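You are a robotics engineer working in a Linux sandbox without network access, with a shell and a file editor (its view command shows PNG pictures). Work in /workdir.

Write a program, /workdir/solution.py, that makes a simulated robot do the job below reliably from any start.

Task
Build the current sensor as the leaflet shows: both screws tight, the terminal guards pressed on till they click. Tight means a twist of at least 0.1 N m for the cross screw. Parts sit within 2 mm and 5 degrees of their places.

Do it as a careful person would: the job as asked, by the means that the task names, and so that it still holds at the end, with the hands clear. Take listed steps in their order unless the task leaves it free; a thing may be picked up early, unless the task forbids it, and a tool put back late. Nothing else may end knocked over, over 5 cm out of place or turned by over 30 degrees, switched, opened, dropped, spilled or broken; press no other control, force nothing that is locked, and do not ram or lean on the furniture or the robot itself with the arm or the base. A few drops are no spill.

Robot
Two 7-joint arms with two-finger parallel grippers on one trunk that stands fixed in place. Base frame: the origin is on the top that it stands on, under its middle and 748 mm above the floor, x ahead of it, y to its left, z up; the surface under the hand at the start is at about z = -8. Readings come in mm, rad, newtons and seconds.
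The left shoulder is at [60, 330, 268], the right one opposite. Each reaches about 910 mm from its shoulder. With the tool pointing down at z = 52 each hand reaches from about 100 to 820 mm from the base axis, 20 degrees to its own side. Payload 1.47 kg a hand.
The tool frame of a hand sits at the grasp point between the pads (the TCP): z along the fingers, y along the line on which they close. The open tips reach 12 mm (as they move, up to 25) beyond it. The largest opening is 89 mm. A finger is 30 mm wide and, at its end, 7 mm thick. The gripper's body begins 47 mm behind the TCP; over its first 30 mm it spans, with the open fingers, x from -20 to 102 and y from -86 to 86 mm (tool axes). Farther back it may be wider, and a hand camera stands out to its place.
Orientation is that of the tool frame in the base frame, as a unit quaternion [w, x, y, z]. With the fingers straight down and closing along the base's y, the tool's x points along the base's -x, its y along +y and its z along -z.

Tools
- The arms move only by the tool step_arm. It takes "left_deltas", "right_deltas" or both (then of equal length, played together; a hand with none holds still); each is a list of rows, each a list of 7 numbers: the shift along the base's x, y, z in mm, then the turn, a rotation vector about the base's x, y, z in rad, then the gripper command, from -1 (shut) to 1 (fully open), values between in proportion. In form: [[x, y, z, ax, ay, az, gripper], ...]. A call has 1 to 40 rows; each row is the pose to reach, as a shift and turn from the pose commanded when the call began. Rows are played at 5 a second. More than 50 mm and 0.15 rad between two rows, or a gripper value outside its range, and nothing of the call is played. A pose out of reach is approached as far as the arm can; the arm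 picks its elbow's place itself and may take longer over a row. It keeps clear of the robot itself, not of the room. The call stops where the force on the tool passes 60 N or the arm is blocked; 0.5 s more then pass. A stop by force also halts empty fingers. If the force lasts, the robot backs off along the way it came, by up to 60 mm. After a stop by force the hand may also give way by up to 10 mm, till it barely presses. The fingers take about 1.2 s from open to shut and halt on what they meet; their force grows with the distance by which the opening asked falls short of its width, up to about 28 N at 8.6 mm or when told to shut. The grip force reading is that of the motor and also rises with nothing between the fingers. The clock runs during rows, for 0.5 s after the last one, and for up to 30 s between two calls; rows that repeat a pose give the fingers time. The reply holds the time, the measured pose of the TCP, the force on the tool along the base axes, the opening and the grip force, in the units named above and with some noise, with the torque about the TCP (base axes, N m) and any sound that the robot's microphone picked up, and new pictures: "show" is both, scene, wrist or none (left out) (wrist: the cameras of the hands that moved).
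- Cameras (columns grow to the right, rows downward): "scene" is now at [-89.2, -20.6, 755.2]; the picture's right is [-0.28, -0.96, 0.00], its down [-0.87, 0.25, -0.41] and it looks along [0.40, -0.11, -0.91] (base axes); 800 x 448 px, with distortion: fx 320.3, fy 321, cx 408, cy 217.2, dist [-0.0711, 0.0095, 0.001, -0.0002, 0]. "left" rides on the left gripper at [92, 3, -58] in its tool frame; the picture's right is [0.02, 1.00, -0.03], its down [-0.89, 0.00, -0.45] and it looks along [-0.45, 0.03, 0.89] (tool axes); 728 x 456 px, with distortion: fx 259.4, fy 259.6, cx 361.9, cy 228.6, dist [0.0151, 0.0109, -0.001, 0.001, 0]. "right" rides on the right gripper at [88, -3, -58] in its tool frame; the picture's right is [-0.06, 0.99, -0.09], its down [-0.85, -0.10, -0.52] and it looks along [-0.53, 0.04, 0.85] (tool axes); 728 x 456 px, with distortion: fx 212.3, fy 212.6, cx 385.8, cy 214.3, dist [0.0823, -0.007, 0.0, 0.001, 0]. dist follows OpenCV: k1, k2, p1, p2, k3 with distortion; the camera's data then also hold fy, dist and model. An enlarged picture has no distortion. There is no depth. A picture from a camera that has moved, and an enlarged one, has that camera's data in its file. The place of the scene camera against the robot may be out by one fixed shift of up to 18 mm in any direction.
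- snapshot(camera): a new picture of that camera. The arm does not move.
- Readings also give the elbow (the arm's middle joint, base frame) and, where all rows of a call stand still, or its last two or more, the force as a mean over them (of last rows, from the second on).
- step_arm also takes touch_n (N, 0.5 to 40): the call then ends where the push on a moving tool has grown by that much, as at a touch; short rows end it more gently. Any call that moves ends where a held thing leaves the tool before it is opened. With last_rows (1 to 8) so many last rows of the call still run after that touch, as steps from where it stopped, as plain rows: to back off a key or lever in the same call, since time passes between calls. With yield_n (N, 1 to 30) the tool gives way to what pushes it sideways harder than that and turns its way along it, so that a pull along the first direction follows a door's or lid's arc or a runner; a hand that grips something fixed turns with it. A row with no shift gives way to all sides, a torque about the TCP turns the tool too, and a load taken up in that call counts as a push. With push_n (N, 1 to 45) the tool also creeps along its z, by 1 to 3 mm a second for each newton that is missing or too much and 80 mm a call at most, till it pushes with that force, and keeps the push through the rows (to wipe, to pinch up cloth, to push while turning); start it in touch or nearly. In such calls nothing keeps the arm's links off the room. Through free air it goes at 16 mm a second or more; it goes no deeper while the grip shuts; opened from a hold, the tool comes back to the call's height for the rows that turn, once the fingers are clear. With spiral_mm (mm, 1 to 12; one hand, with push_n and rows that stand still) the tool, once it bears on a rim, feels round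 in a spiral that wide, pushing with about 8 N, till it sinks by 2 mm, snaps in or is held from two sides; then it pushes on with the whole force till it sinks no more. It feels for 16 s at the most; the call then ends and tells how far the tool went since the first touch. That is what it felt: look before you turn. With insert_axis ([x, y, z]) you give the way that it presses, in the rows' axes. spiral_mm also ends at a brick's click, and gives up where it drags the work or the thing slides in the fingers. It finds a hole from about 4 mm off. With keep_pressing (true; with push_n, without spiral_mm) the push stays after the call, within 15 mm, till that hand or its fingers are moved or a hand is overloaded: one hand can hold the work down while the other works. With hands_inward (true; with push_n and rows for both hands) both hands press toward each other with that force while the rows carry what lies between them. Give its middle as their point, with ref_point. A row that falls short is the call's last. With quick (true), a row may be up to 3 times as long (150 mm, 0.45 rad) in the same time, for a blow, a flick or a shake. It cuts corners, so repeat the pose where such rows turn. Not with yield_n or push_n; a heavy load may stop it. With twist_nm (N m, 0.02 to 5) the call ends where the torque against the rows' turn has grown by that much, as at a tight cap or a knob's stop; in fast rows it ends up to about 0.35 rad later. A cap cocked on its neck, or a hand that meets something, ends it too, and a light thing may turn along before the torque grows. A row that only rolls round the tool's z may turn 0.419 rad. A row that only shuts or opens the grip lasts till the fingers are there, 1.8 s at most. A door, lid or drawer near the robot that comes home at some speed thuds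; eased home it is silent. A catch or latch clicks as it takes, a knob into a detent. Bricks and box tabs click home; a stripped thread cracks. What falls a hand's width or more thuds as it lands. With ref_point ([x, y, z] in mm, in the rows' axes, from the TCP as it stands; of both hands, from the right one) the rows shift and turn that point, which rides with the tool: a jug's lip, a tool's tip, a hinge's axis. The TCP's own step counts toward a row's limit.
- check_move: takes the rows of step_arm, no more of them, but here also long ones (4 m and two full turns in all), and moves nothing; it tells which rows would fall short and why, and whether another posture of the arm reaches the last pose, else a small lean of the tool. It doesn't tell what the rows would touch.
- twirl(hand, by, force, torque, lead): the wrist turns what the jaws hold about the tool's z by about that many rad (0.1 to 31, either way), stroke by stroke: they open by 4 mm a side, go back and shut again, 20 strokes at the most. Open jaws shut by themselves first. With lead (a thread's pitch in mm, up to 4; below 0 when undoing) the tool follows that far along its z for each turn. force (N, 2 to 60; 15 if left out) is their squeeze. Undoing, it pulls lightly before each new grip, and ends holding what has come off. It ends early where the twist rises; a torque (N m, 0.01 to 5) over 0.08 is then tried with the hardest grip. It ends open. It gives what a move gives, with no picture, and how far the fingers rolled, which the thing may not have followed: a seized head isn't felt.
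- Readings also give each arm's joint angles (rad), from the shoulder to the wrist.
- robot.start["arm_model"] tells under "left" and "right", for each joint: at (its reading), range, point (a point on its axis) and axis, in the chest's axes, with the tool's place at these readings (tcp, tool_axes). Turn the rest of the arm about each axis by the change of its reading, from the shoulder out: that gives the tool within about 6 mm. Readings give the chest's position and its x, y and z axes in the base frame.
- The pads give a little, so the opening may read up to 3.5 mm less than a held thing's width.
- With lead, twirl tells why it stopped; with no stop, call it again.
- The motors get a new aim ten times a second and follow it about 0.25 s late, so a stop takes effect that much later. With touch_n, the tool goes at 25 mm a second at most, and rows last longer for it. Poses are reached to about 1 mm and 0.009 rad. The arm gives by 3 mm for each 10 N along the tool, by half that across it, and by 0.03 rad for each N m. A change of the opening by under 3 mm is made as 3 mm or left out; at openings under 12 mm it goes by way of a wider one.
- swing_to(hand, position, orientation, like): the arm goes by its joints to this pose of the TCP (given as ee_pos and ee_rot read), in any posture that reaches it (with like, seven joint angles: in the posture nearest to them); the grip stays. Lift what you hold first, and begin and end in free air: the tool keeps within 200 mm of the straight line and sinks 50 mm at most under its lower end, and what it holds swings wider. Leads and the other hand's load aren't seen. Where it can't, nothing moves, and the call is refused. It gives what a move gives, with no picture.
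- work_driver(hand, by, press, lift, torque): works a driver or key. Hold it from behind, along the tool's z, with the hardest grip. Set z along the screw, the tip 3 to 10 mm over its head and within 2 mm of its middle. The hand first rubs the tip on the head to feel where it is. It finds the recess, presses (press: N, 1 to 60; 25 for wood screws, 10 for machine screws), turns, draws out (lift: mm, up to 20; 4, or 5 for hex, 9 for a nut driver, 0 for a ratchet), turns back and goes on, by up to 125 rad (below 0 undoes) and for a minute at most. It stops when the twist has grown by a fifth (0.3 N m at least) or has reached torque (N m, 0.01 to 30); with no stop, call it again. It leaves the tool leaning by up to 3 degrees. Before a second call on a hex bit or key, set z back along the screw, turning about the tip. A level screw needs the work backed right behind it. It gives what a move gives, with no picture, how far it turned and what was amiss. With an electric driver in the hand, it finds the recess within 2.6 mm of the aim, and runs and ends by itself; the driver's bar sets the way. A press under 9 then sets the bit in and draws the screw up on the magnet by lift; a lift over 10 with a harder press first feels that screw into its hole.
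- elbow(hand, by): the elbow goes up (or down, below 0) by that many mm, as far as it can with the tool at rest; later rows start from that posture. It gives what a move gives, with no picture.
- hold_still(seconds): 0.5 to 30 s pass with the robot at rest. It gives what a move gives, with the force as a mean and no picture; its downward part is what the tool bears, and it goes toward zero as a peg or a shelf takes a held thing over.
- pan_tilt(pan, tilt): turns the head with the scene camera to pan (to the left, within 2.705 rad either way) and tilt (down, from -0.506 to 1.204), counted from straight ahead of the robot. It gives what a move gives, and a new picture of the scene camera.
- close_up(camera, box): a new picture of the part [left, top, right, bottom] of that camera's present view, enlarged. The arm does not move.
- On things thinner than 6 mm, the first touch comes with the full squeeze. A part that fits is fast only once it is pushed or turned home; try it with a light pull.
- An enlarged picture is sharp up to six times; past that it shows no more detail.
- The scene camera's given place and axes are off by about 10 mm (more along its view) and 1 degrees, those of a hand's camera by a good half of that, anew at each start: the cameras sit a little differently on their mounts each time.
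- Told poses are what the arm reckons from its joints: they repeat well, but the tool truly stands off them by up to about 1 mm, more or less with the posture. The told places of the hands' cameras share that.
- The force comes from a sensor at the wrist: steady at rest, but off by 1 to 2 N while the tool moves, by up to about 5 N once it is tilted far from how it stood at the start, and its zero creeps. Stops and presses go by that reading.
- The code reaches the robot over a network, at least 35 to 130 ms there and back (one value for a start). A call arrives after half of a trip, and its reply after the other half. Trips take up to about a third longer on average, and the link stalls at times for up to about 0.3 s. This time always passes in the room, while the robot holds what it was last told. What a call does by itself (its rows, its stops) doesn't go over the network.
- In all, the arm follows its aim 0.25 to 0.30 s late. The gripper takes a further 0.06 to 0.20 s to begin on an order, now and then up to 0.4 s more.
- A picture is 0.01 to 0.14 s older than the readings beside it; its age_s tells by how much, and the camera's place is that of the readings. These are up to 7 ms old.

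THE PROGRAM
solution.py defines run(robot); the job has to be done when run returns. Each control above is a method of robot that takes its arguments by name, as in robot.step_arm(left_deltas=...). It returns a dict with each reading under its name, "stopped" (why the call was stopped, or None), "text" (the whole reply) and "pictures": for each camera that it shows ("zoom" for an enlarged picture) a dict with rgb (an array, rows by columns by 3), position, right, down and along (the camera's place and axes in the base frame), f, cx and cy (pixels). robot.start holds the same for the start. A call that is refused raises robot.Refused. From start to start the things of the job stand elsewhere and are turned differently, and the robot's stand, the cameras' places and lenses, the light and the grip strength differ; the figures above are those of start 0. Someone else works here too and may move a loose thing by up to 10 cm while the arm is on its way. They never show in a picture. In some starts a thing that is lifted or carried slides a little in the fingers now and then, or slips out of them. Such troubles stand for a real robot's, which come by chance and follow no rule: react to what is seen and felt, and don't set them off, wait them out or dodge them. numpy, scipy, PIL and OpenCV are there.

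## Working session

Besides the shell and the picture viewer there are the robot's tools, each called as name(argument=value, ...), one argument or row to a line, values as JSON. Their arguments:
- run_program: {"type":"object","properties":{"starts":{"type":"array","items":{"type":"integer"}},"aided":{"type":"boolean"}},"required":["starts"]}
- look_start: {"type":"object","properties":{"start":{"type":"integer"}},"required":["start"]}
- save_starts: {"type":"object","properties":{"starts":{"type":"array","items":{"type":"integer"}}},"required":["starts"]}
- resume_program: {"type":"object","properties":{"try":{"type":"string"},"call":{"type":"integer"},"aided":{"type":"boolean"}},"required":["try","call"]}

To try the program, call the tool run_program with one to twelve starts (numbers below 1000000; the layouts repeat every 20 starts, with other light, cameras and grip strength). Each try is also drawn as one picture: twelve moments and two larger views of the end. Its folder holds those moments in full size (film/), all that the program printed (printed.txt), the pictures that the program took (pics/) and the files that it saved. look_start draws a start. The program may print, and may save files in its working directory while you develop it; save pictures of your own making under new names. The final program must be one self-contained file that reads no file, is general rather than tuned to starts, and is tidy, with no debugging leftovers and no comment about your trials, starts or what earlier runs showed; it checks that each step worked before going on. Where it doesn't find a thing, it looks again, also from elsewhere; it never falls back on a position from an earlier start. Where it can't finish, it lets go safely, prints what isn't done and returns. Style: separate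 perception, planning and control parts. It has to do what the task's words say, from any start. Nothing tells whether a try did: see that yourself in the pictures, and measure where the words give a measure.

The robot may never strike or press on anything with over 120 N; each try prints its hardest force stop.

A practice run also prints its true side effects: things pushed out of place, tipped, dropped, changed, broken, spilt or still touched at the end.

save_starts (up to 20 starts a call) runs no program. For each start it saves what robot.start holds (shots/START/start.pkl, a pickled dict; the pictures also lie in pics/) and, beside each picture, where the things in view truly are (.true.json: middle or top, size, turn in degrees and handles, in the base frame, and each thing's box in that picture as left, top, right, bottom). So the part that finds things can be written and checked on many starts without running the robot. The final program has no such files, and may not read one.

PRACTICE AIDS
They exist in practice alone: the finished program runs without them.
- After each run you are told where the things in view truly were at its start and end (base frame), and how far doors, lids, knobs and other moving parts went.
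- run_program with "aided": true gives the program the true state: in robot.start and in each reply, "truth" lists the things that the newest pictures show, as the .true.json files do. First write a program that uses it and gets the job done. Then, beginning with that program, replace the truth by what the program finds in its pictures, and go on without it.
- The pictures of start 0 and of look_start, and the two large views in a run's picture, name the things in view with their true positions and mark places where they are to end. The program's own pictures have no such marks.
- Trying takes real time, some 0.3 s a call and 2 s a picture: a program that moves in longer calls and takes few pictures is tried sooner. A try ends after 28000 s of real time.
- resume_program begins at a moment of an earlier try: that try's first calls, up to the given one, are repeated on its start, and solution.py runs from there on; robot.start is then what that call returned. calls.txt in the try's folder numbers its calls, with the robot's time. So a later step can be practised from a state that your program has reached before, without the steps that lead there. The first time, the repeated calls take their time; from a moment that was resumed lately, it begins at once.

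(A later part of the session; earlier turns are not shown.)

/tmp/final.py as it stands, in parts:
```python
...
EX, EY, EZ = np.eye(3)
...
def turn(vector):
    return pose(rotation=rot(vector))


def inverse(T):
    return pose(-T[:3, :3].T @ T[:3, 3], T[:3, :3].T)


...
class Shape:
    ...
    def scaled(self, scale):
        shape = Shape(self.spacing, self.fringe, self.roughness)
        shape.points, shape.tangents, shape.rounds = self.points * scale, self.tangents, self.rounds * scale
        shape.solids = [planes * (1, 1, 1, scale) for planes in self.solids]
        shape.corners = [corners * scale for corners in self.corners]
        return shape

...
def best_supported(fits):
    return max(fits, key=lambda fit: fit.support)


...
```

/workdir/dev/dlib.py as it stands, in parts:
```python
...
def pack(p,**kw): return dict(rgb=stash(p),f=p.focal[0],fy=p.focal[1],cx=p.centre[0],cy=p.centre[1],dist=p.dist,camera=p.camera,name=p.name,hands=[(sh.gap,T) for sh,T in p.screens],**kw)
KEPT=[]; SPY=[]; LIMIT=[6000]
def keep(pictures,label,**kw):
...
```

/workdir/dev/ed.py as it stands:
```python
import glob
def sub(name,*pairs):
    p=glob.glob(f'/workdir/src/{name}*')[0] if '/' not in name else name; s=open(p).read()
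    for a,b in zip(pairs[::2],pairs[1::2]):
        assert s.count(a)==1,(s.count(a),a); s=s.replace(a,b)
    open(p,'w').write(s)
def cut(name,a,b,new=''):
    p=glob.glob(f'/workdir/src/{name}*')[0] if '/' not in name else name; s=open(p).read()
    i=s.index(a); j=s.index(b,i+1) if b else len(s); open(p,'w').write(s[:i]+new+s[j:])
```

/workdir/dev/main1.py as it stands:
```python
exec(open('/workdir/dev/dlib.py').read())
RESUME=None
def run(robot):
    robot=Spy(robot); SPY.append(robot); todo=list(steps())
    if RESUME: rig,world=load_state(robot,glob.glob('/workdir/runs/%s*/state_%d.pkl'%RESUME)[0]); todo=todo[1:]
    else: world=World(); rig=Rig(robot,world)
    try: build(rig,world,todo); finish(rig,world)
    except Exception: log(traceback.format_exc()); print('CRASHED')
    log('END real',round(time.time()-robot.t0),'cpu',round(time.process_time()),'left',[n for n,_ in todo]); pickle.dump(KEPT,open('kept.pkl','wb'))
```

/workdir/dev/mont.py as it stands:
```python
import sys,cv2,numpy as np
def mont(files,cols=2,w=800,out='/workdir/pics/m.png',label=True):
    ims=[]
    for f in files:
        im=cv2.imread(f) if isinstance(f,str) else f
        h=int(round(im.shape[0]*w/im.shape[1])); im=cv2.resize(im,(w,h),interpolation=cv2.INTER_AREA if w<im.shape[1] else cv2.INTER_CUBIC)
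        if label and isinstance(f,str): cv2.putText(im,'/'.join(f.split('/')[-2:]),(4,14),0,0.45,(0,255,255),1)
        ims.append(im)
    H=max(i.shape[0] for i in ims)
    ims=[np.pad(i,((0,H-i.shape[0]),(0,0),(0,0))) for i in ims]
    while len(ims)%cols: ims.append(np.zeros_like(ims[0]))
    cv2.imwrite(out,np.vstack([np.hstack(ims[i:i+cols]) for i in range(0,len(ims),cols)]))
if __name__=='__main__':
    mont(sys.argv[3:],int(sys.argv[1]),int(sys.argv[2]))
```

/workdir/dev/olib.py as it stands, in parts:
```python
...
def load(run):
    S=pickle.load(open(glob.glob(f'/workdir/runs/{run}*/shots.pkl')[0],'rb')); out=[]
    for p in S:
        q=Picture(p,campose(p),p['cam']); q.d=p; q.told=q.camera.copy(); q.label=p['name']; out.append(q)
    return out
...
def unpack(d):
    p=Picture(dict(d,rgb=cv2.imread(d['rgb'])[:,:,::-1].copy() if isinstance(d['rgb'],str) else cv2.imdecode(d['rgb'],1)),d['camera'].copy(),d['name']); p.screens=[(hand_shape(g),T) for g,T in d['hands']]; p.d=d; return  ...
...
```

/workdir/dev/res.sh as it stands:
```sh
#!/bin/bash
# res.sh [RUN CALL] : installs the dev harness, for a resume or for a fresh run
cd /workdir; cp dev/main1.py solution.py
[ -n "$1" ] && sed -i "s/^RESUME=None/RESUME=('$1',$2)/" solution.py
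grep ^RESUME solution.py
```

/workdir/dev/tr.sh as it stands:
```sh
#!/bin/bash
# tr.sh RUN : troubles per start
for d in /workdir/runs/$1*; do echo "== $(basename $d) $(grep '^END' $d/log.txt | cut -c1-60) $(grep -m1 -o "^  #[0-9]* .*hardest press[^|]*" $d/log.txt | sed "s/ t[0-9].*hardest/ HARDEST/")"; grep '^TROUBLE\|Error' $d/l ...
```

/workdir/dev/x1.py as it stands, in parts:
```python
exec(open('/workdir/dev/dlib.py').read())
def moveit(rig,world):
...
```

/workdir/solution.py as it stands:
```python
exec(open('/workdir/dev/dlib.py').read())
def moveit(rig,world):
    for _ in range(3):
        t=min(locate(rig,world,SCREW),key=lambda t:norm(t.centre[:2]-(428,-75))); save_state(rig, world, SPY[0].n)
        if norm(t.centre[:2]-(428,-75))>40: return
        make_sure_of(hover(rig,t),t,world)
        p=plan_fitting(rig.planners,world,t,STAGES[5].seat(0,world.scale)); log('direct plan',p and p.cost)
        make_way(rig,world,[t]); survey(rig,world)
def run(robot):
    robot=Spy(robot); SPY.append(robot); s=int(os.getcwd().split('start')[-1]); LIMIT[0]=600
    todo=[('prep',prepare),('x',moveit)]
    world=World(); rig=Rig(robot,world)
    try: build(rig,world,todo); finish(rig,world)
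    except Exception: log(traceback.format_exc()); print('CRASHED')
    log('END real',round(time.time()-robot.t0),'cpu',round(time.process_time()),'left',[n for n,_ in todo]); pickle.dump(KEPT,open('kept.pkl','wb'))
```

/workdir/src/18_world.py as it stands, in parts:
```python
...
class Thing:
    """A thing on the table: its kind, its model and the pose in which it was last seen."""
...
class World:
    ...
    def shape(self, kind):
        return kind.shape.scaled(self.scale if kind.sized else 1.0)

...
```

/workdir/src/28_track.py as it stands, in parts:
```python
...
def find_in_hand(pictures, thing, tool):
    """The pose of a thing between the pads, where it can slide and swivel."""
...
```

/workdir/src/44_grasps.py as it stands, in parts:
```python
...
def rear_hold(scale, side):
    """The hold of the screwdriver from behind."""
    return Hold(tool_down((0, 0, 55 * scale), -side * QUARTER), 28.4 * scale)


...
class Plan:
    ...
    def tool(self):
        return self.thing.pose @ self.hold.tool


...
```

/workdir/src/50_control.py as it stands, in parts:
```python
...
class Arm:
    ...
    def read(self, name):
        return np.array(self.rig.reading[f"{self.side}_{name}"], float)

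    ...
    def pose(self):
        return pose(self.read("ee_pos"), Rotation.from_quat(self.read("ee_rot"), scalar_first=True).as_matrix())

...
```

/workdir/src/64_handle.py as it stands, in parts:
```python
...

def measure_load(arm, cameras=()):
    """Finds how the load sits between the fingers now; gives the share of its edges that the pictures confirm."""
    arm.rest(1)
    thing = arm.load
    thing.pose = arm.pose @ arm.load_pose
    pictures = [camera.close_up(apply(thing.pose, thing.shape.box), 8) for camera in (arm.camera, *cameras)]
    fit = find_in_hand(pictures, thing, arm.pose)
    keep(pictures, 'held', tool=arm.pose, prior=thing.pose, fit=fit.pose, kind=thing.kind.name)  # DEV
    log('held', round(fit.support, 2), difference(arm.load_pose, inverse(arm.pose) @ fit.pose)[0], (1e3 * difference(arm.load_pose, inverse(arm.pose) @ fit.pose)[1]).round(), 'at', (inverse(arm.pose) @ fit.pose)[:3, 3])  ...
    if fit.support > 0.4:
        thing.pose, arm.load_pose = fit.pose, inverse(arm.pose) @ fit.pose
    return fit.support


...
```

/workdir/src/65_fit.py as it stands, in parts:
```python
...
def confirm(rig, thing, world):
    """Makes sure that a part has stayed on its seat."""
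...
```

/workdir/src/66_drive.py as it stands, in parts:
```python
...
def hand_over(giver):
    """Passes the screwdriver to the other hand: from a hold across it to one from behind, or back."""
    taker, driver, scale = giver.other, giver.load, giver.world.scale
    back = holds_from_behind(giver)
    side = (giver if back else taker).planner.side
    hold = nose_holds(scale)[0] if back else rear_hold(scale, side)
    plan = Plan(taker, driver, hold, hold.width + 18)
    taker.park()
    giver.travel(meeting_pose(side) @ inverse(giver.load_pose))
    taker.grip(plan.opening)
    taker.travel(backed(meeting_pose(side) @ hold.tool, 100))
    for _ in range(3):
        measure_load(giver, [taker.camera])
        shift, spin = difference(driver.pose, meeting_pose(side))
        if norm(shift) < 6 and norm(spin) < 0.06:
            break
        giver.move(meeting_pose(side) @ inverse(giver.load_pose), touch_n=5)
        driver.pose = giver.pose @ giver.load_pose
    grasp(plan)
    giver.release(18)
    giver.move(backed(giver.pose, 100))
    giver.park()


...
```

```bash
cd /workdir/dev; cat olib.py | head -60; cat t30.py; grep -n "^held" ../runs/042_start152/log.txt | tail -42 | head -5; grep "^held" ../runs/042_start164/log.txt | tail -8 | head -3
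```

```text
import pickle,os,sys,glob,time
sys.path.insert(0,'/workdir/dev')
for f in sorted(glob.glob('/workdir/src/[0-9]*.py')): exec(compile(open(f).read(),f,'exec'))
from mont import mont
np.set_printoptions(precision=2,suppress=True,linewidth=200)
def campose(p): 
    U,_,V=np.linalg.svd(np.stack([p['right'],p['down'],p['along']],1)); return pose(p['position'],U@V)
def load(run):
    S=pickle.load(open(glob.glob(f'/workdir/runs/{run}*/shots.pkl')[0],'rb')); out=[]
    for p in S:
        q=Picture(p,campose(p),p['cam']); q.d=p; q.told=q.camera.copy(); q.label=p['name']; out.append(q)
    return out
def ortho(p,T,hx,hy,res=4,grid=10,gamma=1):
    xs=np.arange(-hx*res,hx*res+1)/res; ys=-np.arange(-hy*res,hy*res+1)/res
    G=np.stack([*np.meshgrid(xs,ys),np.zeros((len(ys),len(xs)))],-1)
    im=p.colours(apply(T,G))[:,:,::-1]; im=(255*(im/255.)**gamma).astype(np.uint8).copy()
    if grid:
        o=im.copy()
        for v in range(-int(hx//grid)*grid,int(hx)+1,grid):
            u=int((v+hx)*res); cv2.line(o,(u,0),(u,im.shape[0]),(0,255,255),1)
        for v in range(-int(hy//grid)*grid,int(hy)+1,grid):
            u=int((hy-v)*res); cv2.line(o,(0,u),(im.shape[1],u),(0,255,255),1)
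        im=cv2.addWeighted(im,0.75,o,0.25,0)
        for v in range(-int(hx//grid)*grid,int(hx)+1,grid): cv2.putText(im,str(v),(int((v+hx)*res)-8,10),0,0.33,(0,0,255),1)
        for v in range(-int(hy//grid)*grid,int(hy)+1,grid): cv2.putText(im,str(v),(0,int((hy-v)*res)+3),0,0.33,(0,0,255),1)
    return im
def draw(p,items,up=2,gamma=1,screens=()):
    im=cv2.resize((255*(p.rgb[:,:,::-1]/255.)**gamma).astype(np.uint8),None,fx=up,fy=up,interpolation=cv2.INTER_CUBIC)
    for k,(sh,T) in enumerate(items):
        P,_=visible_edges(p,sh,T,screens)
        for u in p.project(apply(T,P)): cv2.circle(im,tuple(np.round(((u+0.5)*up-0.5)*16).astype(int)),20,[(0,0,255),(0,255,255),(255,0,255),(255,255,0)][k%4],-1,cv2.LINE_AA,4)
    return im
def unpack(d):
    p=Picture(dict(d,rgb=cv2.imread(d['rgb'])[:,:,::-1].copy() if isinstance(d['rgb'],str) else cv2.imdecode(d['rgb'],1)),d['camera'].copy(),d['name']); p.screens=[(hand_shape(g),T) for g,T in d['hands']]; p.d=d; return p
log=print
def make_world(st):
    world=World(); world.__dict__.update(st.get('more',{})); world.table=st['table']; world.resize(st['scale'])
    if 'backdrop' in st: world.backdrop.__dict__.update(st['backdrop'])
    for i,(k,d) in enumerate(st['things']):
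        if i>1: kind=next(x for x in KINDS if x.name==k); world.things.append(Thing(kind,world.shape(kind),None))
        world.things[i].__dict__.update(d)
    return world
def offline(run,n=None):
    fs=sorted(glob.glob(f'/workdir/runs/{run}*/state_*'),key=lambda f:int(f.split('_')[-1][:-4])); f=fs[1] if n is None else min(fs,key=lambda f:abs(int(f.split('_')[-1][:-4])-n))
    st=pickle.load(open(f,'rb')); world=make_world(st)
    class R: start=st['start']
    rig=Rig(R,world)
    for c,(t,e) in zip((rig.scene,*[a.camera for a in rig.arms]),st['cams']): c.told,c.error=t,e
    return rig,world
def rebackdrop(run,world):
    D=pickle.load(open(glob.glob(f'/workdir/runs/{run}*/kept.pkl')[0],'rb'))
    world.backdrop=find_backdrop(PlanView(unpack(next(d for d in D if d['label']=='survey')),(-80,-660),(700,660),world.table+7,2.0),world)
# tip regression: spread over random guesses
exec(open('/workdir/dev/olib.py').read())
for f in sorted(glob.glob('/tmp/tip_*.pkl')):
    D=pickle.load(open(f,'rb')); run='/workdir/runs/'+f[9:-4]; scale=pickle.load(open(sorted(glob.glob(f'{run}/state_*'))[0],'rb'))['scale']
    out=[]
    for a,b in list(zip(D[0::2],D[1::2]))[:(5 if '152' in f else 8)]:
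        P=[unpack(a),unpack(b)]; T=a['more'][0][1]; tool=pose(T[:3,3]+168*T[:3,2])
        fits=[find_tip(P,T[:3,3]+np.random.normal(0,3,3),shifted(tool,np.random.normal(0,1,3)),scale) for _ in range(4)]; d=np.array([(inverse(T)@fit.pose)[:3,3] for fit in fits])
        out.append('%.1f~%.1f/%.1f(%.2f)'%(norm(d.mean(0)[:2]),np.ptp(d,axis=0).max(),d[:,2].mean(),np.mean([f.support for f in fits])))
    print(f[13:-4],*out)
1079:held 0.9 [ 0.03 -0.24  0.05] [-0.  1.  4.] at [-12.25  -0.15  20.02]
1089:held 0.85 [-0.12  0.13 -0.17] [ -0.  -1. -13.] at [-12.37  -0.02  19.85]
1153:held 0.63 [ 0.19 -0.29  0.37] [-0. -8. -1.] at [14.03 -0.29 15.97]
1786:held 0.43 [ 0.2   0.05 -0.07] [ 2. -1. -0.] at [ 1.42 -0.   15.94]
1806:held 0.44 [-0.21 -0.18  0.07] [ 1. -1. -1.] at [ 1.21 -0.19 16.01]
held 0.67 [-0.07 -0.05  0.17] [ 0. -7. -7.] at [14.07 -0.05 14.89]
held 0.69 [-0.11 -0.49 -0.25] [ 2. -4. -1.] at [-0.31  1.31 84.15]
held 0.84 [ 0.03 -0.28 -0.38] [-2. -4. -0.] at [-0.15 -0.28 33.9 ]
```

```bash
cd /workdir/dev; cat > /tmp/t.py <<'EOF'
exec(open('/workdir/dev/olib.py').read())
log=lambda *a:None
for run in ('042_start152','042_start164','042_start139'):
    D=pickle.load(open(f'/workdir/runs/{run}/kept.pkl','rb')); scale=pickle.load(open(sorted(glob.glob(f'/workdir/runs/{run}/state_*'))[0],'rb'))['scale']
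    H=[d for d in D if d['label']=='held' and d['kind']=='screwdriver']
    for a,b in list(zip(H[0::2],H[1::2]))[1:3]:
        P=[unpack(a),unpack(b)]; tool=a['tool']; side=1 if a['name']=='left' else -1
        nominal=inverse(rear_hold(scale,side).tool)
        for name,T in [('prior',a['prior'])]+[(s,tool@turn(s*EY)@nominal) for s in (0,-0.3,0.3)]:
            t=time.time(); f=find_in_hand(P,Thing(DRIVER,DRIVER.shape.scaled(scale),T),tool); L=inverse(tool)@f.pose
            print(run,a['n'],name,round(f.support,2),L[:3,3],L[:3,2],round(time.time()-t,1))
EOF
python3 /tmp/t.py
```

```text
042_start152 1373 prior 0.45 [ 1.53 -0.1  15.82] [-0.1   0.   -0.99] 2.3
042_start152 1373 0 0.6 [ 0.16  0.15 79.29] [ 0. -0. -1.] 2.2
042_start152 1373 -0.3 0.37 [-23.29  -0.05  75.92] [ 0.29  0.   -0.96] 2.1
042_start152 1373 0.3 0.39 [23.39 -0.02 76.37] [-0.29  0.   -0.96] 2.1
042_start152 1389 prior 0.45 [ 1.22 -0.13 16.03] [-0.1   0.01 -1.  ] 2.3
042_start152 1389 0 0.61 [ 0.25  0.02 79.66] [-0. -0. -1.] 2.2
042_start152 1389 -0.3 0.37 [-23.59   0.15  76.06] [ 0.3   0.   -0.95] 2.0
042_start152 1389 0.3 0.35 [23.46 -0.01 75.77] [-0.3   0.   -0.96] 2.0
042_start164 1198 prior 0.7 [-0.24  1.25 84.26] [ 0.01 -0.02 -1.  ] 2.2
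042_start164 1198 0 0.71 [-0.24  0.3  81.67] [ 0.01 -0.   -1.  ] 2.1
042_start164 1198 -0.3 0.4 [-24.35   0.13  78.4 ] [ 0.29 -0.   -0.96] 2.1
042_start164 1198 0.3 0.39 [23.81 -0.4  78.3 ] [-0.29  0.   -0.96] 2.1
042_start139 1492 prior 0.52 [-13.26  -0.07  80.33] [ 0.16  0.   -0.99] 2.3
042_start139 1492 0 0.74 [-11.9   -0.03  78.53] [ 0.19  0.   -0.98] 2.2
042_start139 1492 -0.3 0.63 [-15.74  -0.18  85.24] [ 0.16  0.   -0.99] 2.2
042_start139 1492 0.3 0.36 [23.77  0.04 77.2 ] [-0.3  -0.   -0.95] 2.1
```

```bash
cd /workdir/dev; cat > /tmp/e.py <<'EOF'
from ed import *
sub('64','''def measure_load(arm, cameras=()):
    """Finds how the load sits between the fingers now; gives the share of its edges that the pictures confirm."""
''','''def measure_load(arm, cameras=(), swivels=()):
    """Finds how the load sits between the fingers now; gives the share of its edges that the pictures confirm.

    The search begins at its last pose, and also at the pose in which it was taken, swivelled by the given angles.
    """
''','''    fit = find_in_hand(pictures, thing, arm.pose)
''','''    guesses = [thing.pose] + [arm.pose @ turn(angle * EY) @ inverse(arm.hold.tool) for angle in swivels]
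    fit = best_supported(find_in_hand(pictures, Thing(thing.kind, thing.shape, T), arm.pose) for T in guesses)
''')
sub('66','measure_load(giver, [taker.camera])','measure_load(giver, [taker.camera], (0, -0.3, 0.3))')
sub('/workdir/dev/dlib.py','LIMIT=[6000]','LIMIT=[8000]')
EOF
PYTHONPATH=. python3 /tmp/e.py; cd ..; python3 dev/build.py; dev/res.sh
```

```text
undefined [] unused [] []
3179 lines; long: 25
RESUME=None
```

run_program(
  starts=[156,157,172,184,140,141,142,145,166,147,149,151],
)

```text
start 156: the program ran to its end; ended at 1854 s after 1243 calls; force stops 0; side effects: none; picture: runs/046_start156/film.png
truly, at the start (base frame, mm): steel core middle [149.0, -8.0, 3.0], turned -7.0 degrees; copper bar middle [373.0, 239.0, 1.0], turned -89.0 degrees; sensing block middle [471.0, 277.0, -2.0], turned -125.0 degrees; steel core middle [171.0, 222.0, 3.0], turned -90.0 degrees; copper bar middle [417.0, 176.0, 5.0], turned -99.0 degrees; sensing block middle [263.0, 145.0, -2.0], turned -87.0 degrees; steel core middle [238.0, 331.0, 3.0], turned 126.0 degrees; copper bar middle [457.0, 150.0, 5.0], turned -101.0 degrees; sensing block middle [148.0, 104.0, -2.0], turned -112.0 degrees; long circuit board middle [182.0, -224.0, 1.0], turned 153.0 degrees; sensor hood middle [434.0, -388.0, 2.0], turned 64.0 degrees; cross screw middle [312.0, -376.0, -5.0], turned -120.0 degrees; terminal guard middle [125.0, -125.0, -2.0], turned -36.0 degrees; cross screw middle [428.0, -75.0, -5.0], turned 138.0 degrees; terminal guard middle [279.0, -246.0, -2.0], turned -82.0 degrees; current sensor base middle [352.0, -39.0, 18.0], turned -91.0 degrees
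truly, at the end (base frame, mm): copper bar middle [353.0, -38.0, 14.0], turned -91.0 degrees; sensing block middle [353.0, 6.0, 23.0], turned -91.0 degrees; copper bar middle [353.0, 6.0, 14.0], turned -91.0 degrees; sensing block middle [352.0, -83.0, 23.0], turned 89.0 degrees; steel core middle [353.0, 6.0, 16.0], turned 89.0 degrees; copper bar middle [352.0, -83.0, 14.0], turned 89.0 degrees; long circuit board middle [353.0, -38.0, 41.0], turned -91.0 degrees; sensor hood middle [352.0, -39.0, 29.0], turned -91.0 degrees; cross screw middle [354.0, 36.0, 36.0], turned -19.0 degrees; terminal guard middle [309.0, -37.0, 23.0], turned 89.0 degrees; cross screw middle [352.0, -112.0, 36.0], turned 100.0 degrees; terminal guard middle [396.0, -39.0, 23.0], turned 89.0 degrees; capacitor middle [609.0, 329.0, 13.0], turned -96.0 degrees; capacitor middle [604.0, 283.0, 13.0], turned -93.0 degrees
The current sensor is built.

start 157: the program ran to its end; ended at 3712 s after 2142 calls; force stops 0; side effects: none; picture: runs/046_start157/film.png
truly, at the start (base frame, mm): steel core middle [298.0, 65.0, 10.0], turned 134.0 degrees; copper bar middle [404.0, 91.0, 1.0], turned -70.0 degrees; sensing block middle [198.0, 80.0, 6.0], turned -147.0 degrees; steel core middle [123.0, -31.0, 10.0], turned 167.0 degrees; copper bar middle [444.0, -21.0, 13.0], turned -74.0 degrees; sensing block middle [192.0, -85.0, 6.0], turned -29.0 degrees; steel core middle [174.0, -278.0, 10.0], turned 47.0 degrees; copper bar middle [313.0, -63.0, 1.0], turned -80.0 degrees; sensing block middle [273.0, -131.0, 6.0], turned -90.0 degrees; long circuit board middle [278.0, -564.0, 9.0], turned 108.0 degrees; cross screw middle [495.0, -41.0, 3.0], turned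 115.0 degrees; terminal guard middle [406.0, -445.0, 5.0], turned -96.0 degrees; cross screw middle [233.0, -311.0, 3.0], turned -53.0 degrees; terminal guard middle [437.0, -557.0, 5.0], turned 27.0 degrees; current sensor base middle [362.0, -227.0, 26.0], turned -92.0 degrees; leaflet middle [632.0, -254.0, 133.0], turned -89.0 degrees
truly, at the end (base frame, mm): copper bar middle [361.0, -226.0, 21.0], turned -92.0 degrees; copper bar middle [359.0, -270.0, 21.0], turned -92.0 degrees; copper bar middle [363.0, -182.0, 21.0], turned -92.0 degrees; long circuit board middle [361.0, -226.0, 48.0], turned -92.0 degrees; sensor hood middle [360.0, -226.0, 36.0], turned -92.0 degrees; cross screw middle [358.0, -299.0, 44.0], turned -177.0 degrees; terminal guard middle [406.0, -445.0, 5.0], turned -96.0 degrees; cross screw middle [364.0, -154.0, 44.0], turned 38.0 degrees; terminal guard middle [437.0, -557.0, 5.0], turned 27.0 degrees; current sensor base middle [361.0, -226.0, 26.0], turned -92.0 degrees; cross screwdriver middle [463.0, -306.0, 14.0], turned -93.0 degrees; leaflet middle [632.0, -254.0, 133.0], turned -89.0 degrees
Gave up because the left arm finds no way to [ 359. -300.  264.]. Not done: tightening the screws, putting the screwdriver back, terminal guard 1, terminal guard 2, centring the sensor in the fixture.

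start 172: the program ran to its end; ended at 1727 s after 1094 calls; force stops 0; side effects: none; picture: runs/046_start172/film.png
truly, at the start (base frame, mm): steel core middle [506.0, 211.0, 10.0], turned -53.0 degrees; copper bar middle [504.0, 368.0, 9.0], turned -112.0 degrees; sensing block middle [227.0, 176.0, 6.0], turned 122.0 degrees; steel core middle [268.0, 297.0, 10.0], turned 157.0 degrees; copper bar middle [457.0, 295.0, 13.0], turned -89.0 degrees; sensing block middle [160.0, 136.0, 6.0], turned 141.0 degrees; steel core middle [416.0, 464.0, 10.0], turned -114.0 degrees; copper bar middle [411.0, 248.0, 1.0], turned -103.0 degrees; sensing block middle [251.0, -46.0, 6.0], turned -95.0 degrees; long circuit board middle [173.0, -168.0, 9.0], turned 42.0 degrees; sensor hood middle [415.0, -268.0, 10.0], turned 104.0 degrees; cross screw middle [279.0, 182.0, 3.0], turned 176.0 degrees; terminal guard middle [97.0, 8.0, 5.0], turned 110.0 degrees; cross screw middle [401.0, -104.0, 3.0], turned -83.0 degrees; terminal guard middle [285.0, -159.0, 5.0], turned 100.0 degrees; current sensor base middle [371.0, 90.0, 26.0], turned -92.0 degrees
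truly, at the end (base frame, mm): steel core middle [372.0, 133.0, 24.0], turned 88.0 degrees; copper bar middle [372.0, 133.0, 21.0], turned 88.0 degrees; steel core middle [370.0, 49.0, 24.0], turned -92.0 degrees; copper bar middle [370.0, 49.0, 21.0], turned -92.0 degrees; steel core middle [371.0, 91.0, 24.0], turned -92.0 degrees; copper bar middle [371.0, 91.0, 21.0], turned -92.0 degrees; long circuit board middle [371.0, 91.0, 47.0], turned -92.0 degrees; sensor hood middle [370.0, 90.0, 36.0], turned -92.0 degrees; cross screw middle [369.0, 21.0, 43.0], turned 86.0 degrees; terminal guard middle [412.0, 90.0, 30.0], turned 88.0 degrees; cross screw middle [373.0, 161.0, 43.0], turned -153.0 degrees; terminal guard middle [330.0, 92.0, 30.0], turned -92.0 degrees; capacitor middle [619.0, 453.0, 21.0], turned -88.0 degrees; capacitor middle [620.0, 495.0, 21.0], turned -91.0 degrees; current sensor base middle [371.0, 91.0, 26.0], turned -92.0 degrees
The current sensor is built.

start 184: the program ran to its end; ended at 1901 s after 1200 calls; force stops 0; side effects: none; picture: runs/046_start184/film.png
truly, at the start (base frame, mm): steel core middle [246.0, -89.0, 5.0], turned -21.0 degrees; copper bar middle [520.0, 245.0, -5.0], turned -98.0 degrees; sensing block middle [143.0, -114.0, 0.0], turned 162.0 degrees; steel core middle [278.0, 60.0, 5.0], turned -30.0 degrees; copper bar middle [347.0, 208.0, -5.0], turned -115.0 degrees; sensing block middle [404.0, 316.0, 0.0], turned -165.0 degrees; steel core middle [192.0, -102.0, 5.0], turned 32.0 degrees; copper bar middle [425.0, 124.0, 7.0], turned -75.0 degrees; sensing block middle [461.0, 61.0, 0.0], turned -81.0 degrees; long circuit board middle [23.0, -161.0, 3.0], turned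 107.0 degrees; sensor hood middle [499.0, -375.0, 5.0], turned -98.0 degrees; cross screw middle [273.0, -197.0, -3.0], turned -156.0 degrees; terminal guard middle [150.0, -263.0, 0.0], turned -79.0 degrees; cross screw middle [316.0, 99.0, -3.0], turned 23.0 degrees; terminal guard middle [366.0, -182.0, 0.0], turned -12.0 degrees; leaflet middle [631.0, -56.0, 120.0], turned -97.0 degrees
truly, at the end (base frame, mm): steel core middle [358.0, -97.0, 19.0], turned 85.0 degrees; copper bar middle [366.0, -9.0, 16.0], turned 84.0 degrees; steel core middle [366.0, -9.0, 19.0], turned 84.0 degrees; copper bar middle [362.0, -53.0, 16.0], turned 85.0 degrees; sensing block middle [357.0, -97.0, 25.0], turned 85.0 degrees; copper bar middle [357.0, -97.0, 16.0], turned 85.0 degrees; sensing block middle [366.0, -9.0, 25.0], turned 84.0 degrees; long circuit board middle [362.0, -53.0, 43.0], turned -96.0 degrees; sensor hood middle [362.0, -53.0, 31.0], turned -96.0 degrees; cross screw middle [369.0, 20.0, 38.0], turned -174.0 degrees; terminal guard middle [405.0, -57.0, 25.0], turned -96.0 degrees; cross screw middle [355.0, -126.0, 38.0], turned 40.0 degrees; terminal guard middle [319.0, -49.0, 25.0], turned 84.0 degrees; cross screwdriver middle [487.0, -154.0, 8.0], turned -93.0 degrees
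The current sensor is built.

start 140: the program ran to its end; ended at 1910 s after 1273 calls; force stops 0; side effects: none; picture: runs/046_start140/film.png
truly, at the start (base frame, mm): steel core middle [196.0, -176.0, 4.0], turned 89.0 degrees; copper bar middle [203.0, 149.0, 6.0], turned -62.0 degrees; sensing block middle [27.0, -190.0, -1.0], turned 158.0 degrees; steel core middle [83.0, 221.0, 4.0], turned -103.0 degrees; copper bar middle [232.0, 139.0, 6.0], turned -59.0 degrees; sensing block middle [422.0, -70.0, -1.0], turned 7.0 degrees; steel core middle [194.0, 40.0, 4.0], turned -109.0 degrees; copper bar middle [275.0, 82.0, 6.0], turned -62.0 degrees; sensing block middle [78.0, 42.0, -1.0], turned 22.0 degrees; long circuit board middle [419.0, -259.0, 12.0], turned 5.0 degrees; sensor hood middle [252.0, -440.0, 3.0], turned -79.0 degrees; cross screw middle [345.0, -319.0, -4.0], turned 178.0 degrees; terminal guard middle [227.0, -255.0, -1.0], turned 35.0 degrees; terminal guard middle [135.0, -184.0, -1.0], turned -64.0 degrees; leaflet middle [605.0, -14.0, 126.0], turned -52.0 degrees; cross screwdriver middle [451.0, -31.0, 7.0], turned -52.0 degrees
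truly, at the end (base frame, mm): copper bar middle [334.0, -93.0, 15.0], turned -52.0 degrees; copper bar middle [307.0, -59.0, 15.0], turned 128.0 degrees; copper bar middle [360.0, -127.0, 15.0], turned -52.0 degrees; long circuit board middle [333.0, -93.0, 41.0], turned -53.0 degrees; sensor hood middle [334.0, -92.0, 29.0], turned -52.0 degrees; cross screw middle [290.0, -37.0, 36.0], turned -123.0 degrees; terminal guard middle [301.0, -119.0, 23.0], turned -52.0 degrees; cross screw middle [378.0, -149.0, 36.0], turned 78.0 degrees; terminal guard middle [367.0, -67.0, 23.0], turned 128.0 degrees; capacitor middle [352.0, 351.0, 14.0], turned -73.0 degrees; capacitor middle [310.0, 336.0, 14.0], turned -76.0 degrees; parts bin middle [358.0, 327.0, 29.0], turned -74.0 degrees; parts bin middle [226.0, 498.0, 29.0], turned -66.0 degrees; capacitor middle [364.0, 307.0, 14.0], turned -74.0 degrees; capacitor middle [321.0, 294.0, 14.0], turned -72.0 degrees; heat sink middle [252.0, 508.0, 6.0], turned -68.0 degrees
The current sensor is built.

start 141: the program ran to its end; ended at 1827 s after 1083 calls; force stops 0; side effects: none; picture: runs/046_start141/film.png
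truly, at the start (base frame, mm): steel core middle [255.0, -200.0, 9.0], turned -18.0 degrees; copper bar middle [308.0, 196.0, -1.0], turned -106.0 degrees; sensing block middle [300.0, 267.0, 4.0], turned 15.0 degrees; steel core middle [138.0, 239.0, 9.0], turned -112.0 degrees; copper bar middle [418.0, 137.0, 11.0], turned -76.0 degrees; sensing block middle [183.0, -6.0, 4.0], turned 21.0 degrees; steel core middle [260.0, 76.0, 9.0], turned 94.0 degrees; copper bar middle [344.0, 84.0, 6.0], turned -82.0 degrees; sensing block middle [511.0, 211.0, 4.0], turned -127.0 degrees; long circuit board middle [197.0, -365.0, 7.0], turned 99.0 degrees; sensor hood middle [435.0, -381.0, 8.0], turned -114.0 degrees; cross screw middle [262.0, -127.0, 1.0], turned -140.0 degrees; terminal guard middle [87.0, -180.0, 4.0], turned 97.0 degrees; cross screw middle [366.0, 53.0, 1.0], turned 128.0 degrees; terminal guard middle [270.0, -357.0, 4.0], turned -106.0 degrees; leaflet middle [658.0, -46.0, 133.0], turned -88.0 degrees
truly, at the end (base frame, mm): steel core middle [352.0, -93.0, 23.0], turned 93.0 degrees; copper bar middle [354.0, -137.0, 20.0], turned 94.0 degrees; sensing block middle [354.0, -138.0, 29.0], turned 93.0 degrees; copper bar middle [349.0, -49.0, 20.0], turned 93.0 degrees; steel core middle [349.0, -49.0, 23.0], turned -86.0 degrees; copper bar middle [352.0, -93.0, 20.0], turned -86.0 degrees; sensing block middle [349.0, -49.0, 29.0], turned -86.0 degrees; long circuit board middle [352.0, -93.0, 46.0], turned -86.0 degrees; sensor hood middle [352.0, -94.0, 35.0], turned -87.0 degrees; cross screw middle [357.0, -166.0, 42.0], turned -33.0 degrees; terminal guard middle [309.0, -96.0, 29.0], turned -87.0 degrees; cross screw middle [348.0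, -20.0, 42.0], turned -22.0 degrees; terminal guard middle [395.0, -91.0, 29.0], turned -87.0 degrees; heat sink middle [584.0, 459.0, 11.0], turned -88.0 degrees; parts bin middle [618.0, 458.0, 32.0], turned -90.0 degrees; current sensor base middle [352.0, -93.0, 24.0], turned -87.0 degrees
The current sensor is built.

start 142: the program ran to its end; ended at 2014 s after 1205 calls; force stops 0; side effects: none; picture: runs/046_start142/film.png
truly, at the start (base frame, mm): copper bar middle [443.0, 450.0, -5.0], turned -94.0 degrees; sensing block middle [340.0, 495.0, 0.0], turned 25.0 degrees; steel core middle [125.0, 232.0, 4.0], turned 132.0 degrees; copper bar middle [397.0, 378.0, 7.0], turned -83.0 degrees; sensing block middle [268.0, 313.0, 0.0], turned -120.0 degrees; steel core middle [298.0, 394.0, 4.0], turned -28.0 degrees; copper bar middle [354.0, 304.0, 0.0], turned -99.0 degrees; sensing block middle [221.0, 216.0, 0.0], turned 36.0 degrees; long circuit board middle [169.0, -113.0, 2.0], turned -25.0 degrees; sensor hood middle [382.0, -135.0, 3.0], turned -83.0 degrees; terminal guard middle [191.0, -84.0, -1.0], turned -17.0 degrees; cross screw middle [486.0, 225.0, -3.0], turned -51.0 degrees; terminal guard middle [116.0, 154.0, -1.0], turned -79.0 degrees; leaflet middle [627.0, 61.0, 131.0], turned -91.0 degrees; cross screwdriver middle [460.0, 104.0, 7.0], turned -103.0 degrees; capacitor middle [564.0, 457.0, 15.0], turned -90.0 degrees
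truly, at the end (base frame, mm): steel core middle [326.0, 100.0, 18.0], turned -92.0 degrees; copper bar middle [330.0, 183.0, 15.0], turned -92.0 degrees; sensing block middle [330.0, 183.0, 23.0], turned 88.0 degrees; steel core middle [330.0, 183.0, 18.0], turned -92.0 degrees; copper bar middle [328.0, 141.0, 15.0], turned -92.0 degrees; sensing block middle [326.0, 100.0, 23.0], turned -93.0 degrees; steel core middle [328.0, 142.0, 18.0], turned -92.0 degrees; copper bar middle [326.0, 100.0, 15.0], turned 88.0 degrees; sensing block middle [328.0, 142.0, 23.0], turned 87.0 degrees; long circuit board middle [328.0, 141.0, 40.0], turned -92.0 degrees; sensor hood middle [327.0, 142.0, 29.0], turned -92.0 degrees; cross screw middle [325.0, 73.0, 36.0], turned -66.0 degrees; terminal guard middle [369.0, 140.0, 23.0], turned 88.0 degrees; cross screw middle [331.0, 211.0, 36.0], turned -172.0 degrees; terminal guard middle [287.0, 143.0, 23.0], turned -93.0 degrees; capacitor middle [564.0, 457.0, 15.0], turned -90.0 degrees
The current sensor is built.

start 145: the program ran to its end; ended at 1749 s after 1149 calls; force stops 0; side effects: none; picture: runs/046_start145/film.png
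truly, at the start (base frame, mm): steel core middle [256.0, 194.0, 6.0], turned -11.0 degrees; copper bar middle [420.0, 322.0, -4.0], turned -86.0 degrees; sensing block middle [204.0, 252.0, 2.0], turned -116.0 degrees; steel core middle [216.0, 47.0, 6.0], turned 77.0 degrees; copper bar middle [404.0, 238.0, 8.0], turned -82.0 degrees; sensing block middle [189.0, 119.0, 2.0], turned 143.0 degrees; steel core middle [403.0, 139.0, 6.0], turned -71.0 degrees; copper bar middle [370.0, 187.0, 8.0], turned -91.0 degrees; sensing block middle [141.0, -18.0, 2.0], turned -17.0 degrees; long circuit board middle [72.0, -199.0, 4.0], turned 99.0 degrees; sensor hood middle [479.0, -203.0, 6.0], turned 89.0 degrees; cross screw middle [262.0, 121.0, -2.0], turned -176.0 degrees; terminal guard middle [168.0, -177.0, 1.0], turned 112.0 degrees; cross screw middle [308.0, 138.0, -2.0], turned -153.0 degrees; terminal guard middle [249.0, -299.0, 1.0], turned -16.0 degrees; cross screwdriver middle [475.0, 24.0, 10.0], turned -83.0 degrees
truly, at the end (base frame, mm): steel core middle [348.0, 3.0, 20.0], turned 96.0 degrees; copper bar middle [343.0, 47.0, 17.0], turned -84.0 degrees; copper bar middle [353.0, -41.0, 17.0], turned 96.0 degrees; steel core middle [353.0, -42.0, 20.0], turned 96.0 degrees; copper bar middle [348.0, 2.0, 17.0], turned -84.0 degrees; long circuit board middle [348.0, 3.0, 44.0], turned -84.0 degrees; sensor hood middle [349.0, 2.0, 32.0], turned -84.0 degrees; cross screw middle [356.0, -71.0, 40.0], turned -73.0 degrees; terminal guard middle [304.0, -2.0, 26.0], turned -84.0 degrees; cross screw middle [340.0, 76.0, 40.0], turned -63.0 degrees; terminal guard middle [391.0, 7.0, 26.0], turned 96.0 degrees; capacitor middle [597.0, 407.0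, 17.0], turned -95.0 degrees; capacitor middle [593.0, 362.0, 17.0], turned -92.0 degrees; heat sink middle [581.0, 539.0, 9.0], turned -80.0 degrees; capacitor middle [640.0, 407.0, 17.0], turned -92.0 degrees
The current sensor is built.

start 166: the program ran to its end; ended at 1653 s after 1026 calls; force stops 0; side effects: none; picture: runs/046_start166/film.png
truly, at the start (base frame, mm): steel core middle [237.0, 307.0, 8.0], turned -156.0 degrees; copper bar middle [288.0, 406.0, -2.0], turned -123.0 degrees; sensing block middle [434.0, 545.0, 3.0], turned 150.0 degrees; steel core middle [277.0, 196.0, 8.0], turned -108.0 degrees; copper bar middle [473.0, 445.0, 6.0], turned -95.0 degrees; sensing block middle [229.0, 66.0, 3.0], turned -94.0 degrees; steel core middle [172.0, 195.0, 8.0], turned -93.0 degrees; copper bar middle [409.0, 394.0, 10.0], turned -101.0 degrees; sensing block middle [276.0, 512.0, 3.0], turned 139.0 degrees; long circuit board middle [308.0, -123.0, 6.0], turned 132.0 degrees; sensor hood middle [531.0, -106.0, 7.0], turned -165.0 degrees; terminal guard middle [111.0, 113.0, 3.0], turned 16.0 degrees; cross screw middle [113.0, 165.0, 0.0], turned -163.0 degrees; terminal guard middle [117.0, -80.0, 3.0], turned 152.0 degrees; capacitor middle [571.0, 500.0, 18.0], turned -104.0 degrees; capacitor middle [583.0, 541.0, 18.0], turned -107.0 degrees
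truly, at the end (base frame, mm): copper bar middle [355.0, 222.0, 19.0], turned 92.0 degrees; copper bar middle [357.0, 137.0, 19.0], turned -88.0 degrees; copper bar middle [356.0, 180.0, 19.0], turned 92.0 degrees; long circuit board middle [356.0, 180.0, 44.0], turned -88.0 degrees; sensor hood middle [356.0, 180.0, 33.0], turned -89.0 degrees; cross screw middle [358.0, 109.0, 40.0], turned 21.0 degrees; terminal guard middle [397.0, 181.0, 27.0], turned 91.0 degrees; cross screw middle [353.0, 250.0, 40.0], turned -149.0 degrees; terminal guard middle [314.0, 178.0, 27.0], turned 92.0 degrees; current sensor base middle [356.0, 180.0, 23.0], turned -88.0 degrees; capacitor middle [571.0, 500.0, 18.0], turned -104.0 degrees; capacitor middle [583.0, 541.0, 18.0], turned -107.0 degrees; capacitor middle [614.0, 489.0, 18.0], turned -105.0 degrees; parts bin middle [619.0, 509.0, 29.0], turned -105.0 degrees
The current sensor is built.

start 147: the program ran to its end; ended at 1737 s after 1074 calls; force stops 0; side effects: none; picture: runs/046_start147/film.png
truly, at the start (base frame, mm): steel core middle [218.0, 159.0, 9.0], turned -135.0 degrees; copper bar middle [371.0, 374.0, 0.0], turned -59.0 degrees; sensing block middle [255.0, 359.0, 5.0], turned -176.0 degrees; steel core middle [466.0, 177.0, 9.0], turned 130.0 degrees; copper bar middle [344.0, 284.0, 7.0], turned -106.0 degrees; sensing block middle [103.0, 36.0, 5.0], turned -134.0 degrees; steel core middle [158.0, 196.0, 9.0], turned -9.0 degrees; copper bar middle [371.0, 225.0, 11.0], turned -104.0 degrees; sensing block middle [217.0, -18.0, 5.0], turned 67.0 degrees; long circuit board middle [242.0, -266.0, 8.0], turned 75.0 degrees; sensor hood middle [473.0, -171.0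, 9.0], turned 97.0 degrees; cross screw middle [274.0, -113.0, 2.0], turned -143.0 degrees; terminal guard middle [171.0, -59.0, 5.0], turned -60.0 degrees; terminal guard middle [376.0, -124.0, 5.0], turned 117.0 degrees; current sensor base middle [334.0, 51.0, 25.0], turned -90.0 degrees; capacitor middle [578.0, 354.0, 20.0], turned -84.0 degrees
truly, at the end (base frame, mm): copper bar middle [334.0, 95.0, 20.0], turned -90.0 degrees; sensing block middle [334.0, 95.0, 29.0], turned 90.0 degrees; steel core middle [334.0, 8.0, 23.0], turned -90.0 degrees; copper bar middle [334.0, 7.0, 20.0], turned -90.0 degrees; copper bar middle [334.0, 51.0, 20.0], turned 90.0 degrees; long circuit board middle [334.0, 51.0, 47.0], turned -90.0 degrees; sensor hood middle [334.0, 51.0, 35.0], turned -90.0 degrees; cross screw middle [334.0, -21.0, 43.0], turned 143.0 degrees; terminal guard middle [292.0, 51.0, 29.0], turned -90.0 degrees; cross screw middle [335.0, 124.0, 43.0], turned 141.0 degrees; terminal guard middle [377.0, 51.0, 29.0], turned -90.0 degrees; capacitor middle [575.0, 400.0, 20.0], turned -87.0 degrees; capacitor middle [578.0, 354.0, 20.0], turned -84.0 degrees; capacitor middle [618.0, 406.0, 20.0], turned -84.0 degrees; capacitor middle [622.0, 359.0, 20.0], turned -85.0 degrees; parts bin middle [619.0, 381.0, 30.0], turned -85.0 degrees
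The current sensor is built.

start 149: the program ran to its end; ended at 1860 s after 1169 calls; force stops 0; side effects: none; picture: runs/046_start149/film.png
truly, at the start (base frame, mm): steel core middle [298.0, 234.0, 10.0], turned -73.0 degrees; copper bar middle [308.0, 364.0, 1.0], turned -77.0 degrees; sensing block middle [198.0, 369.0, 6.0], turned 144.0 degrees; steel core middle [428.0, 419.0, 10.0], turned 142.0 degrees; copper bar middle [370.0, 304.0, 13.0], turned -88.0 degrees; sensing block middle [88.0, 122.0, 6.0], turned -179.0 degrees; steel core middle [213.0, -17.0, 10.0], turned 46.0 degrees; copper bar middle [366.0, 263.0, 13.0], turned -79.0 degrees; sensing block middle [9.0, 190.0, 6.0], turned -94.0 degrees; long circuit board middle [209.0, -265.0, 8.0], turned -165.0 degrees; sensor hood middle [469.0, -199.0, 10.0], turned 6.0 degrees; cross screw middle [219.0, 170.0, 3.0], turned 99.0 degrees; terminal guard middle [172.0, -151.0, 6.0], turned -165.0 degrees; cross screw middle [181.0, 105.0, 3.0], turned -168.0 degrees; terminal guard middle [141.0, -64.0, 6.0], turned 111.0 degrees; leaflet middle [605.0, 130.0, 136.0], turned -82.0 degrees
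truly, at the end (base frame, mm): steel core middle [313.0, 109.0, 24.0], turned -87.0 degrees; copper bar middle [315.0, 67.0, 21.0], turned -87.0 degrees; sensing block middle [318.0, 25.0, 30.0], turned 94.0 degrees; steel core middle [318.0, 26.0, 24.0], turned -87.0 degrees; copper bar middle [318.0, 26.0, 21.0], turned -87.0 degrees; sensing block middle [316.0, 67.0, 30.0], turned 93.0 degrees; steel core middle [315.0, 67.0, 24.0], turned 93.0 degrees; copper bar middle [313.0, 109.0, 21.0], turned -87.0 degrees; sensing block middle [313.0, 109.0, 30.0], turned -87.0 degrees; long circuit board middle [315.0, 67.0, 46.0], turned -86.0 degrees; sensor hood middle [315.0, 67.0, 35.0], turned -86.0 degrees; cross screw middle [319.0, -1.0, 42.0], turned -145.0 degrees; terminal guard middle [274.0, 65.0, 30.0], turned 93.0 degrees; cross screw middle [311.0, 136.0, 42.0], turned 118.0 degrees; terminal guard middle [356.0, 70.0, 30.0], turned 93.0 degrees; capacitor middle [539.0, 447.0, 22.0], turned -83.0 degrees
The current sensor is built.

start 151: the program ran to its end; ended at 5142 s after 3817 calls; force stops 0; side effects: none; picture: runs/046_start151/film.png
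truly, at the start (base frame, mm): steel core middle [159.0, 139.0, 5.0], turned -97.0 degrees; copper bar middle [387.0, 375.0, 7.0], turned -90.0 degrees; sensing block middle [263.0, 333.0, 0.0], turned 73.0 degrees; steel core middle [281.0, 13.0, 5.0], turned -86.0 degrees; copper bar middle [464.0, 332.0, 3.0], turned -81.0 degrees; sensing block middle [531.0, 393.0, 0.0], turned -175.0 degrees; copper bar middle [393.0, 247.0, -5.0], turned -108.0 degrees; sensing block middle [269.0, 400.0, 0.0], turned 71.0 degrees; long circuit board middle [267.0, -120.0, 3.0], turned 82.0 degrees; sensor hood middle [518.0, -233.0, 4.0], turned 178.0 degrees; terminal guard middle [151.0, -112.0, 0.0], turned -88.0 degrees; terminal guard middle [158.0, 35.0, 0.0], turned 91.0 degrees; leaflet middle [618.0, 114.0, 116.0], turned -88.0 degrees; cross screwdriver middle [470.0, 79.0, 8.0], turned -91.0 degrees; current sensor base middle [352.0, 97.0, 20.0], turned -85.0 degrees; capacitor middle [587.0, 462.0, 17.0], turned -131.0 degrees
truly, at the end (base frame, mm): copper bar middle [351.0, 99.0, 16.0], turned -87.0 degrees; copper bar middle [354.0, 56.0, 16.0], turned -86.0 degrees; copper bar middle [349.0, 141.0, 16.0], turned 93.0 degrees; long circuit board middle [351.0, 99.0, 41.0], turned -87.0 degrees; sensor hood middle [352.0, 99.0, 30.0], turned -87.0 degrees; cross screw middle [355.0, 29.0, 37.0], turned -82.0 degrees; terminal guard middle [151.0, -112.0, 0.0], turned -88.0 degrees; cross screw middle [347.0, 169.0, 37.0], turned 15.0 degrees; terminal guard middle [320.0, -279.0, 0.0], turned 45.0 degrees; leaflet middle [618.0, 114.0, 116.0], turned -88.0 degrees; cross screwdriver middle [476.0, 91.0, 8.0], turned -82.0 degrees; current sensor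 base middle [351.0, 99.0, 20.0], turned -87.0 degrees; capacitor middle [621.0, 432.0, 17.0], turned -133.0 degrees; capacitor middle [587.0, 462.0, 17.0], turned -131.0 degrees; parts bin middle [635.0, 447.0, 31.0], turned -133.0 degrees; capacitor middle [652.0, 463.0, 17.0], turned -132.0 degrees
CRASHED
```

```bash
cd /workdir; rm -rf runs/046*/pics; W=130 dev/tr.sh 046
```

```text
== 046_start140 END real 3680 cpu 465 left [] 
  Unreachable(left arm finds no way to [ 82. 222.  98.]) [fetch,take,seize,travel] call 159
  Unreachable(right arm finds no way to [124. 212.  82.]) [fetch,make_way,take,seize,travel] call 170
  Lost(sensing block has been moved) [fetch,take,seize] call 403
  Lost(sensing block has slipped out of fingers) [put_in,insert,travel,pass_through,play,check_load] call 454
== 046_start141 END real 3660 cpu 343 left [] 
== 046_start142 END real 3799 cpu 534 left [] 
  Unreachable(left arm finds no way to [124. 233.  98.]) [fetch,take,seize,travel] call 128
  Lost(core has slipped out of fingers) [fetch,take,move,play,check_load] call 241
  Lost(screw is not where it seemed to be) [fetch,make_way,take,seize,make_sure_of] call 829
== 046_start145 END real 3469 cpu 371 left [] 
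  Trouble(terminal guard does not go in) [put_in,insert] call 1012
== 046_start147 END real 3434 cpu 396 left [] 
  Lost(bar has slipped out of fingers) [put_in,insert,travel,pass_through,play,check_load] call 320
== 046_start149 END real 3687 cpu 425 left [] 
  Lost(bar has slipped out of fingers) [fetch,take,move,play,check_load] call 272
  Lost(sensing block has slipped out of fingers) [put_in,insert,travel,pass_through,play,check_load] call 409
  Unreachable(right arm finds no way to [  8. 191.  93.]) [fetch,take,seize,travel] call 493
  Lost(sensing block did not come between fingers) [fetch,take,seize,grasp] call 521
== 046_start151 END real 8007 cpu 2337 left ['tightening the screws', 'putti 
  Lost(core is not where it seemed to be) [fetch,make_way,take,seize,make_sure_of] call 124
  Lost(hood has slipped out of fingers) [put_in,insert,travel,pass_through,play,check_load] call 760
  Lost(screwdriver is not where it seemed to be) [tighten_screws,fetch,make_way,make_sure_of] call 1037
  Lost(screwdriver lies where no hand gets at it) [tighten_screws,fetch] call 1191 1338 1487 1639 1790
  Lost(screwdriver lies where no camera gets near) [tighten_screws,fetch,make_way,hover] call 1848
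  Lost(screwdriver lies where no hand gets at it) [tighten_screws,fetch] call 1996
  Lost(screwdriver is not where it seemed to be) [tighten_screws,fetch,make_way,make_sure_of] call 2271
  Trouble(no screwdriver is to be seen) [tighten_screws,fetch,locate] call 2559
  Lost(screwdriver lies where no camera gets near) [tighten_screws,fetch,make_way,hover] call 2577
  Lost(screwdriver lies where no hand gets at it) [tighten_screws,fetch] call 2855 3016
  Lost(screwdriver is not where it seemed to be) [tighten_screws,fetch,make_way,make_sure_of] call 3237
  Lost(screwdriver lies where no hand gets at it) [tighten_screws,fetch] call 3670
  TimeoutError: real time
== 046_start156 END real 3488 cpu 392 left [] 
  Unreachable(left arm finds no way to [ 181. -217.  149.]) [fetch,take,seize,travel] call 497
  Lost(terminal guard has been moved) [fetch,take,seize] call 942
  Trouble(terminal guard does not go in) [put_in,insert] call 1059
== 046_start157 END real 5725 cpu 1172 left ['tightening the screws', 'putti 
  Unreachable(right arm finds no way to [ 173. -279.  105.]) [fetch,take,seize,travel] call 178
  Unreachable(left arm finds no way to [ 174. -278.   65.]) [fetch,make_way,take,seize,travel] call 204
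  Unreachable(left arm finds no way to [ 359. -300.  266.]) [tighten_screws,drive,travel] call 939
  Unreachable(left arm finds no way to [ 359. -300.  264.]) [tighten_screws,drive,travel] call 1003
  Unreachable(left arm finds no way to [ 359. -300.  265.]) [tighten_screws,drive,travel] call 1066 1125 1184 1243
  Unreachable(left arm finds no way to [ 359. -300.  264.]) [tighten_screws,drive,travel] call 1306
  Unreachable(left arm finds no way to [ 359. -300.  265.]) [tighten_screws,drive,travel] call 1369
  Unreachable(left arm finds no way to [ 359. -300.  263.]) [tighten_screws,drive,travel] call 1428
  Unreachable(left arm finds no way to [ 359. -300.  264.]) [tighten_screws,drive,travel] call 1491 1554
  Unreachable(left arm finds no way to [ 359. -300.  265.]) [tighten_screws,drive,travel] call 1617 1680
  Unreachable(left arm finds no way to [ 359. -300.  264.]) [tighten_screws,drive,travel] call 1739
  Unreachable(left arm finds no way to [ 359. -300.  265.]) [tighten_screws,drive,travel] call 1802
  Unreachable(left arm finds no way to [ 359. -300.  264.]) [tighten_screws,drive,travel] call 1861
  Unreachable(left arm finds no way to [ 359. -300.  265.]) [tighten_screws,drive,travel] call 1928
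  Unreachable(left arm finds no way to [ 359. -300.  264.]) [tighten_screws,drive,travel] call 1991 2054 2117
== 046_start166 END real 3511 cpu 367 left [] 
== 046_start172 END real 3382 cpu 342 left [] 
== 046_start184 END real 3867 cpu 383 left [] 
  Trouble(bar does not go in) [put_in,insert] call 314
  Lost(sensing block has slipped out of fingers) [put_in,insert,travel,pass_through,play,check_load] call 544
```

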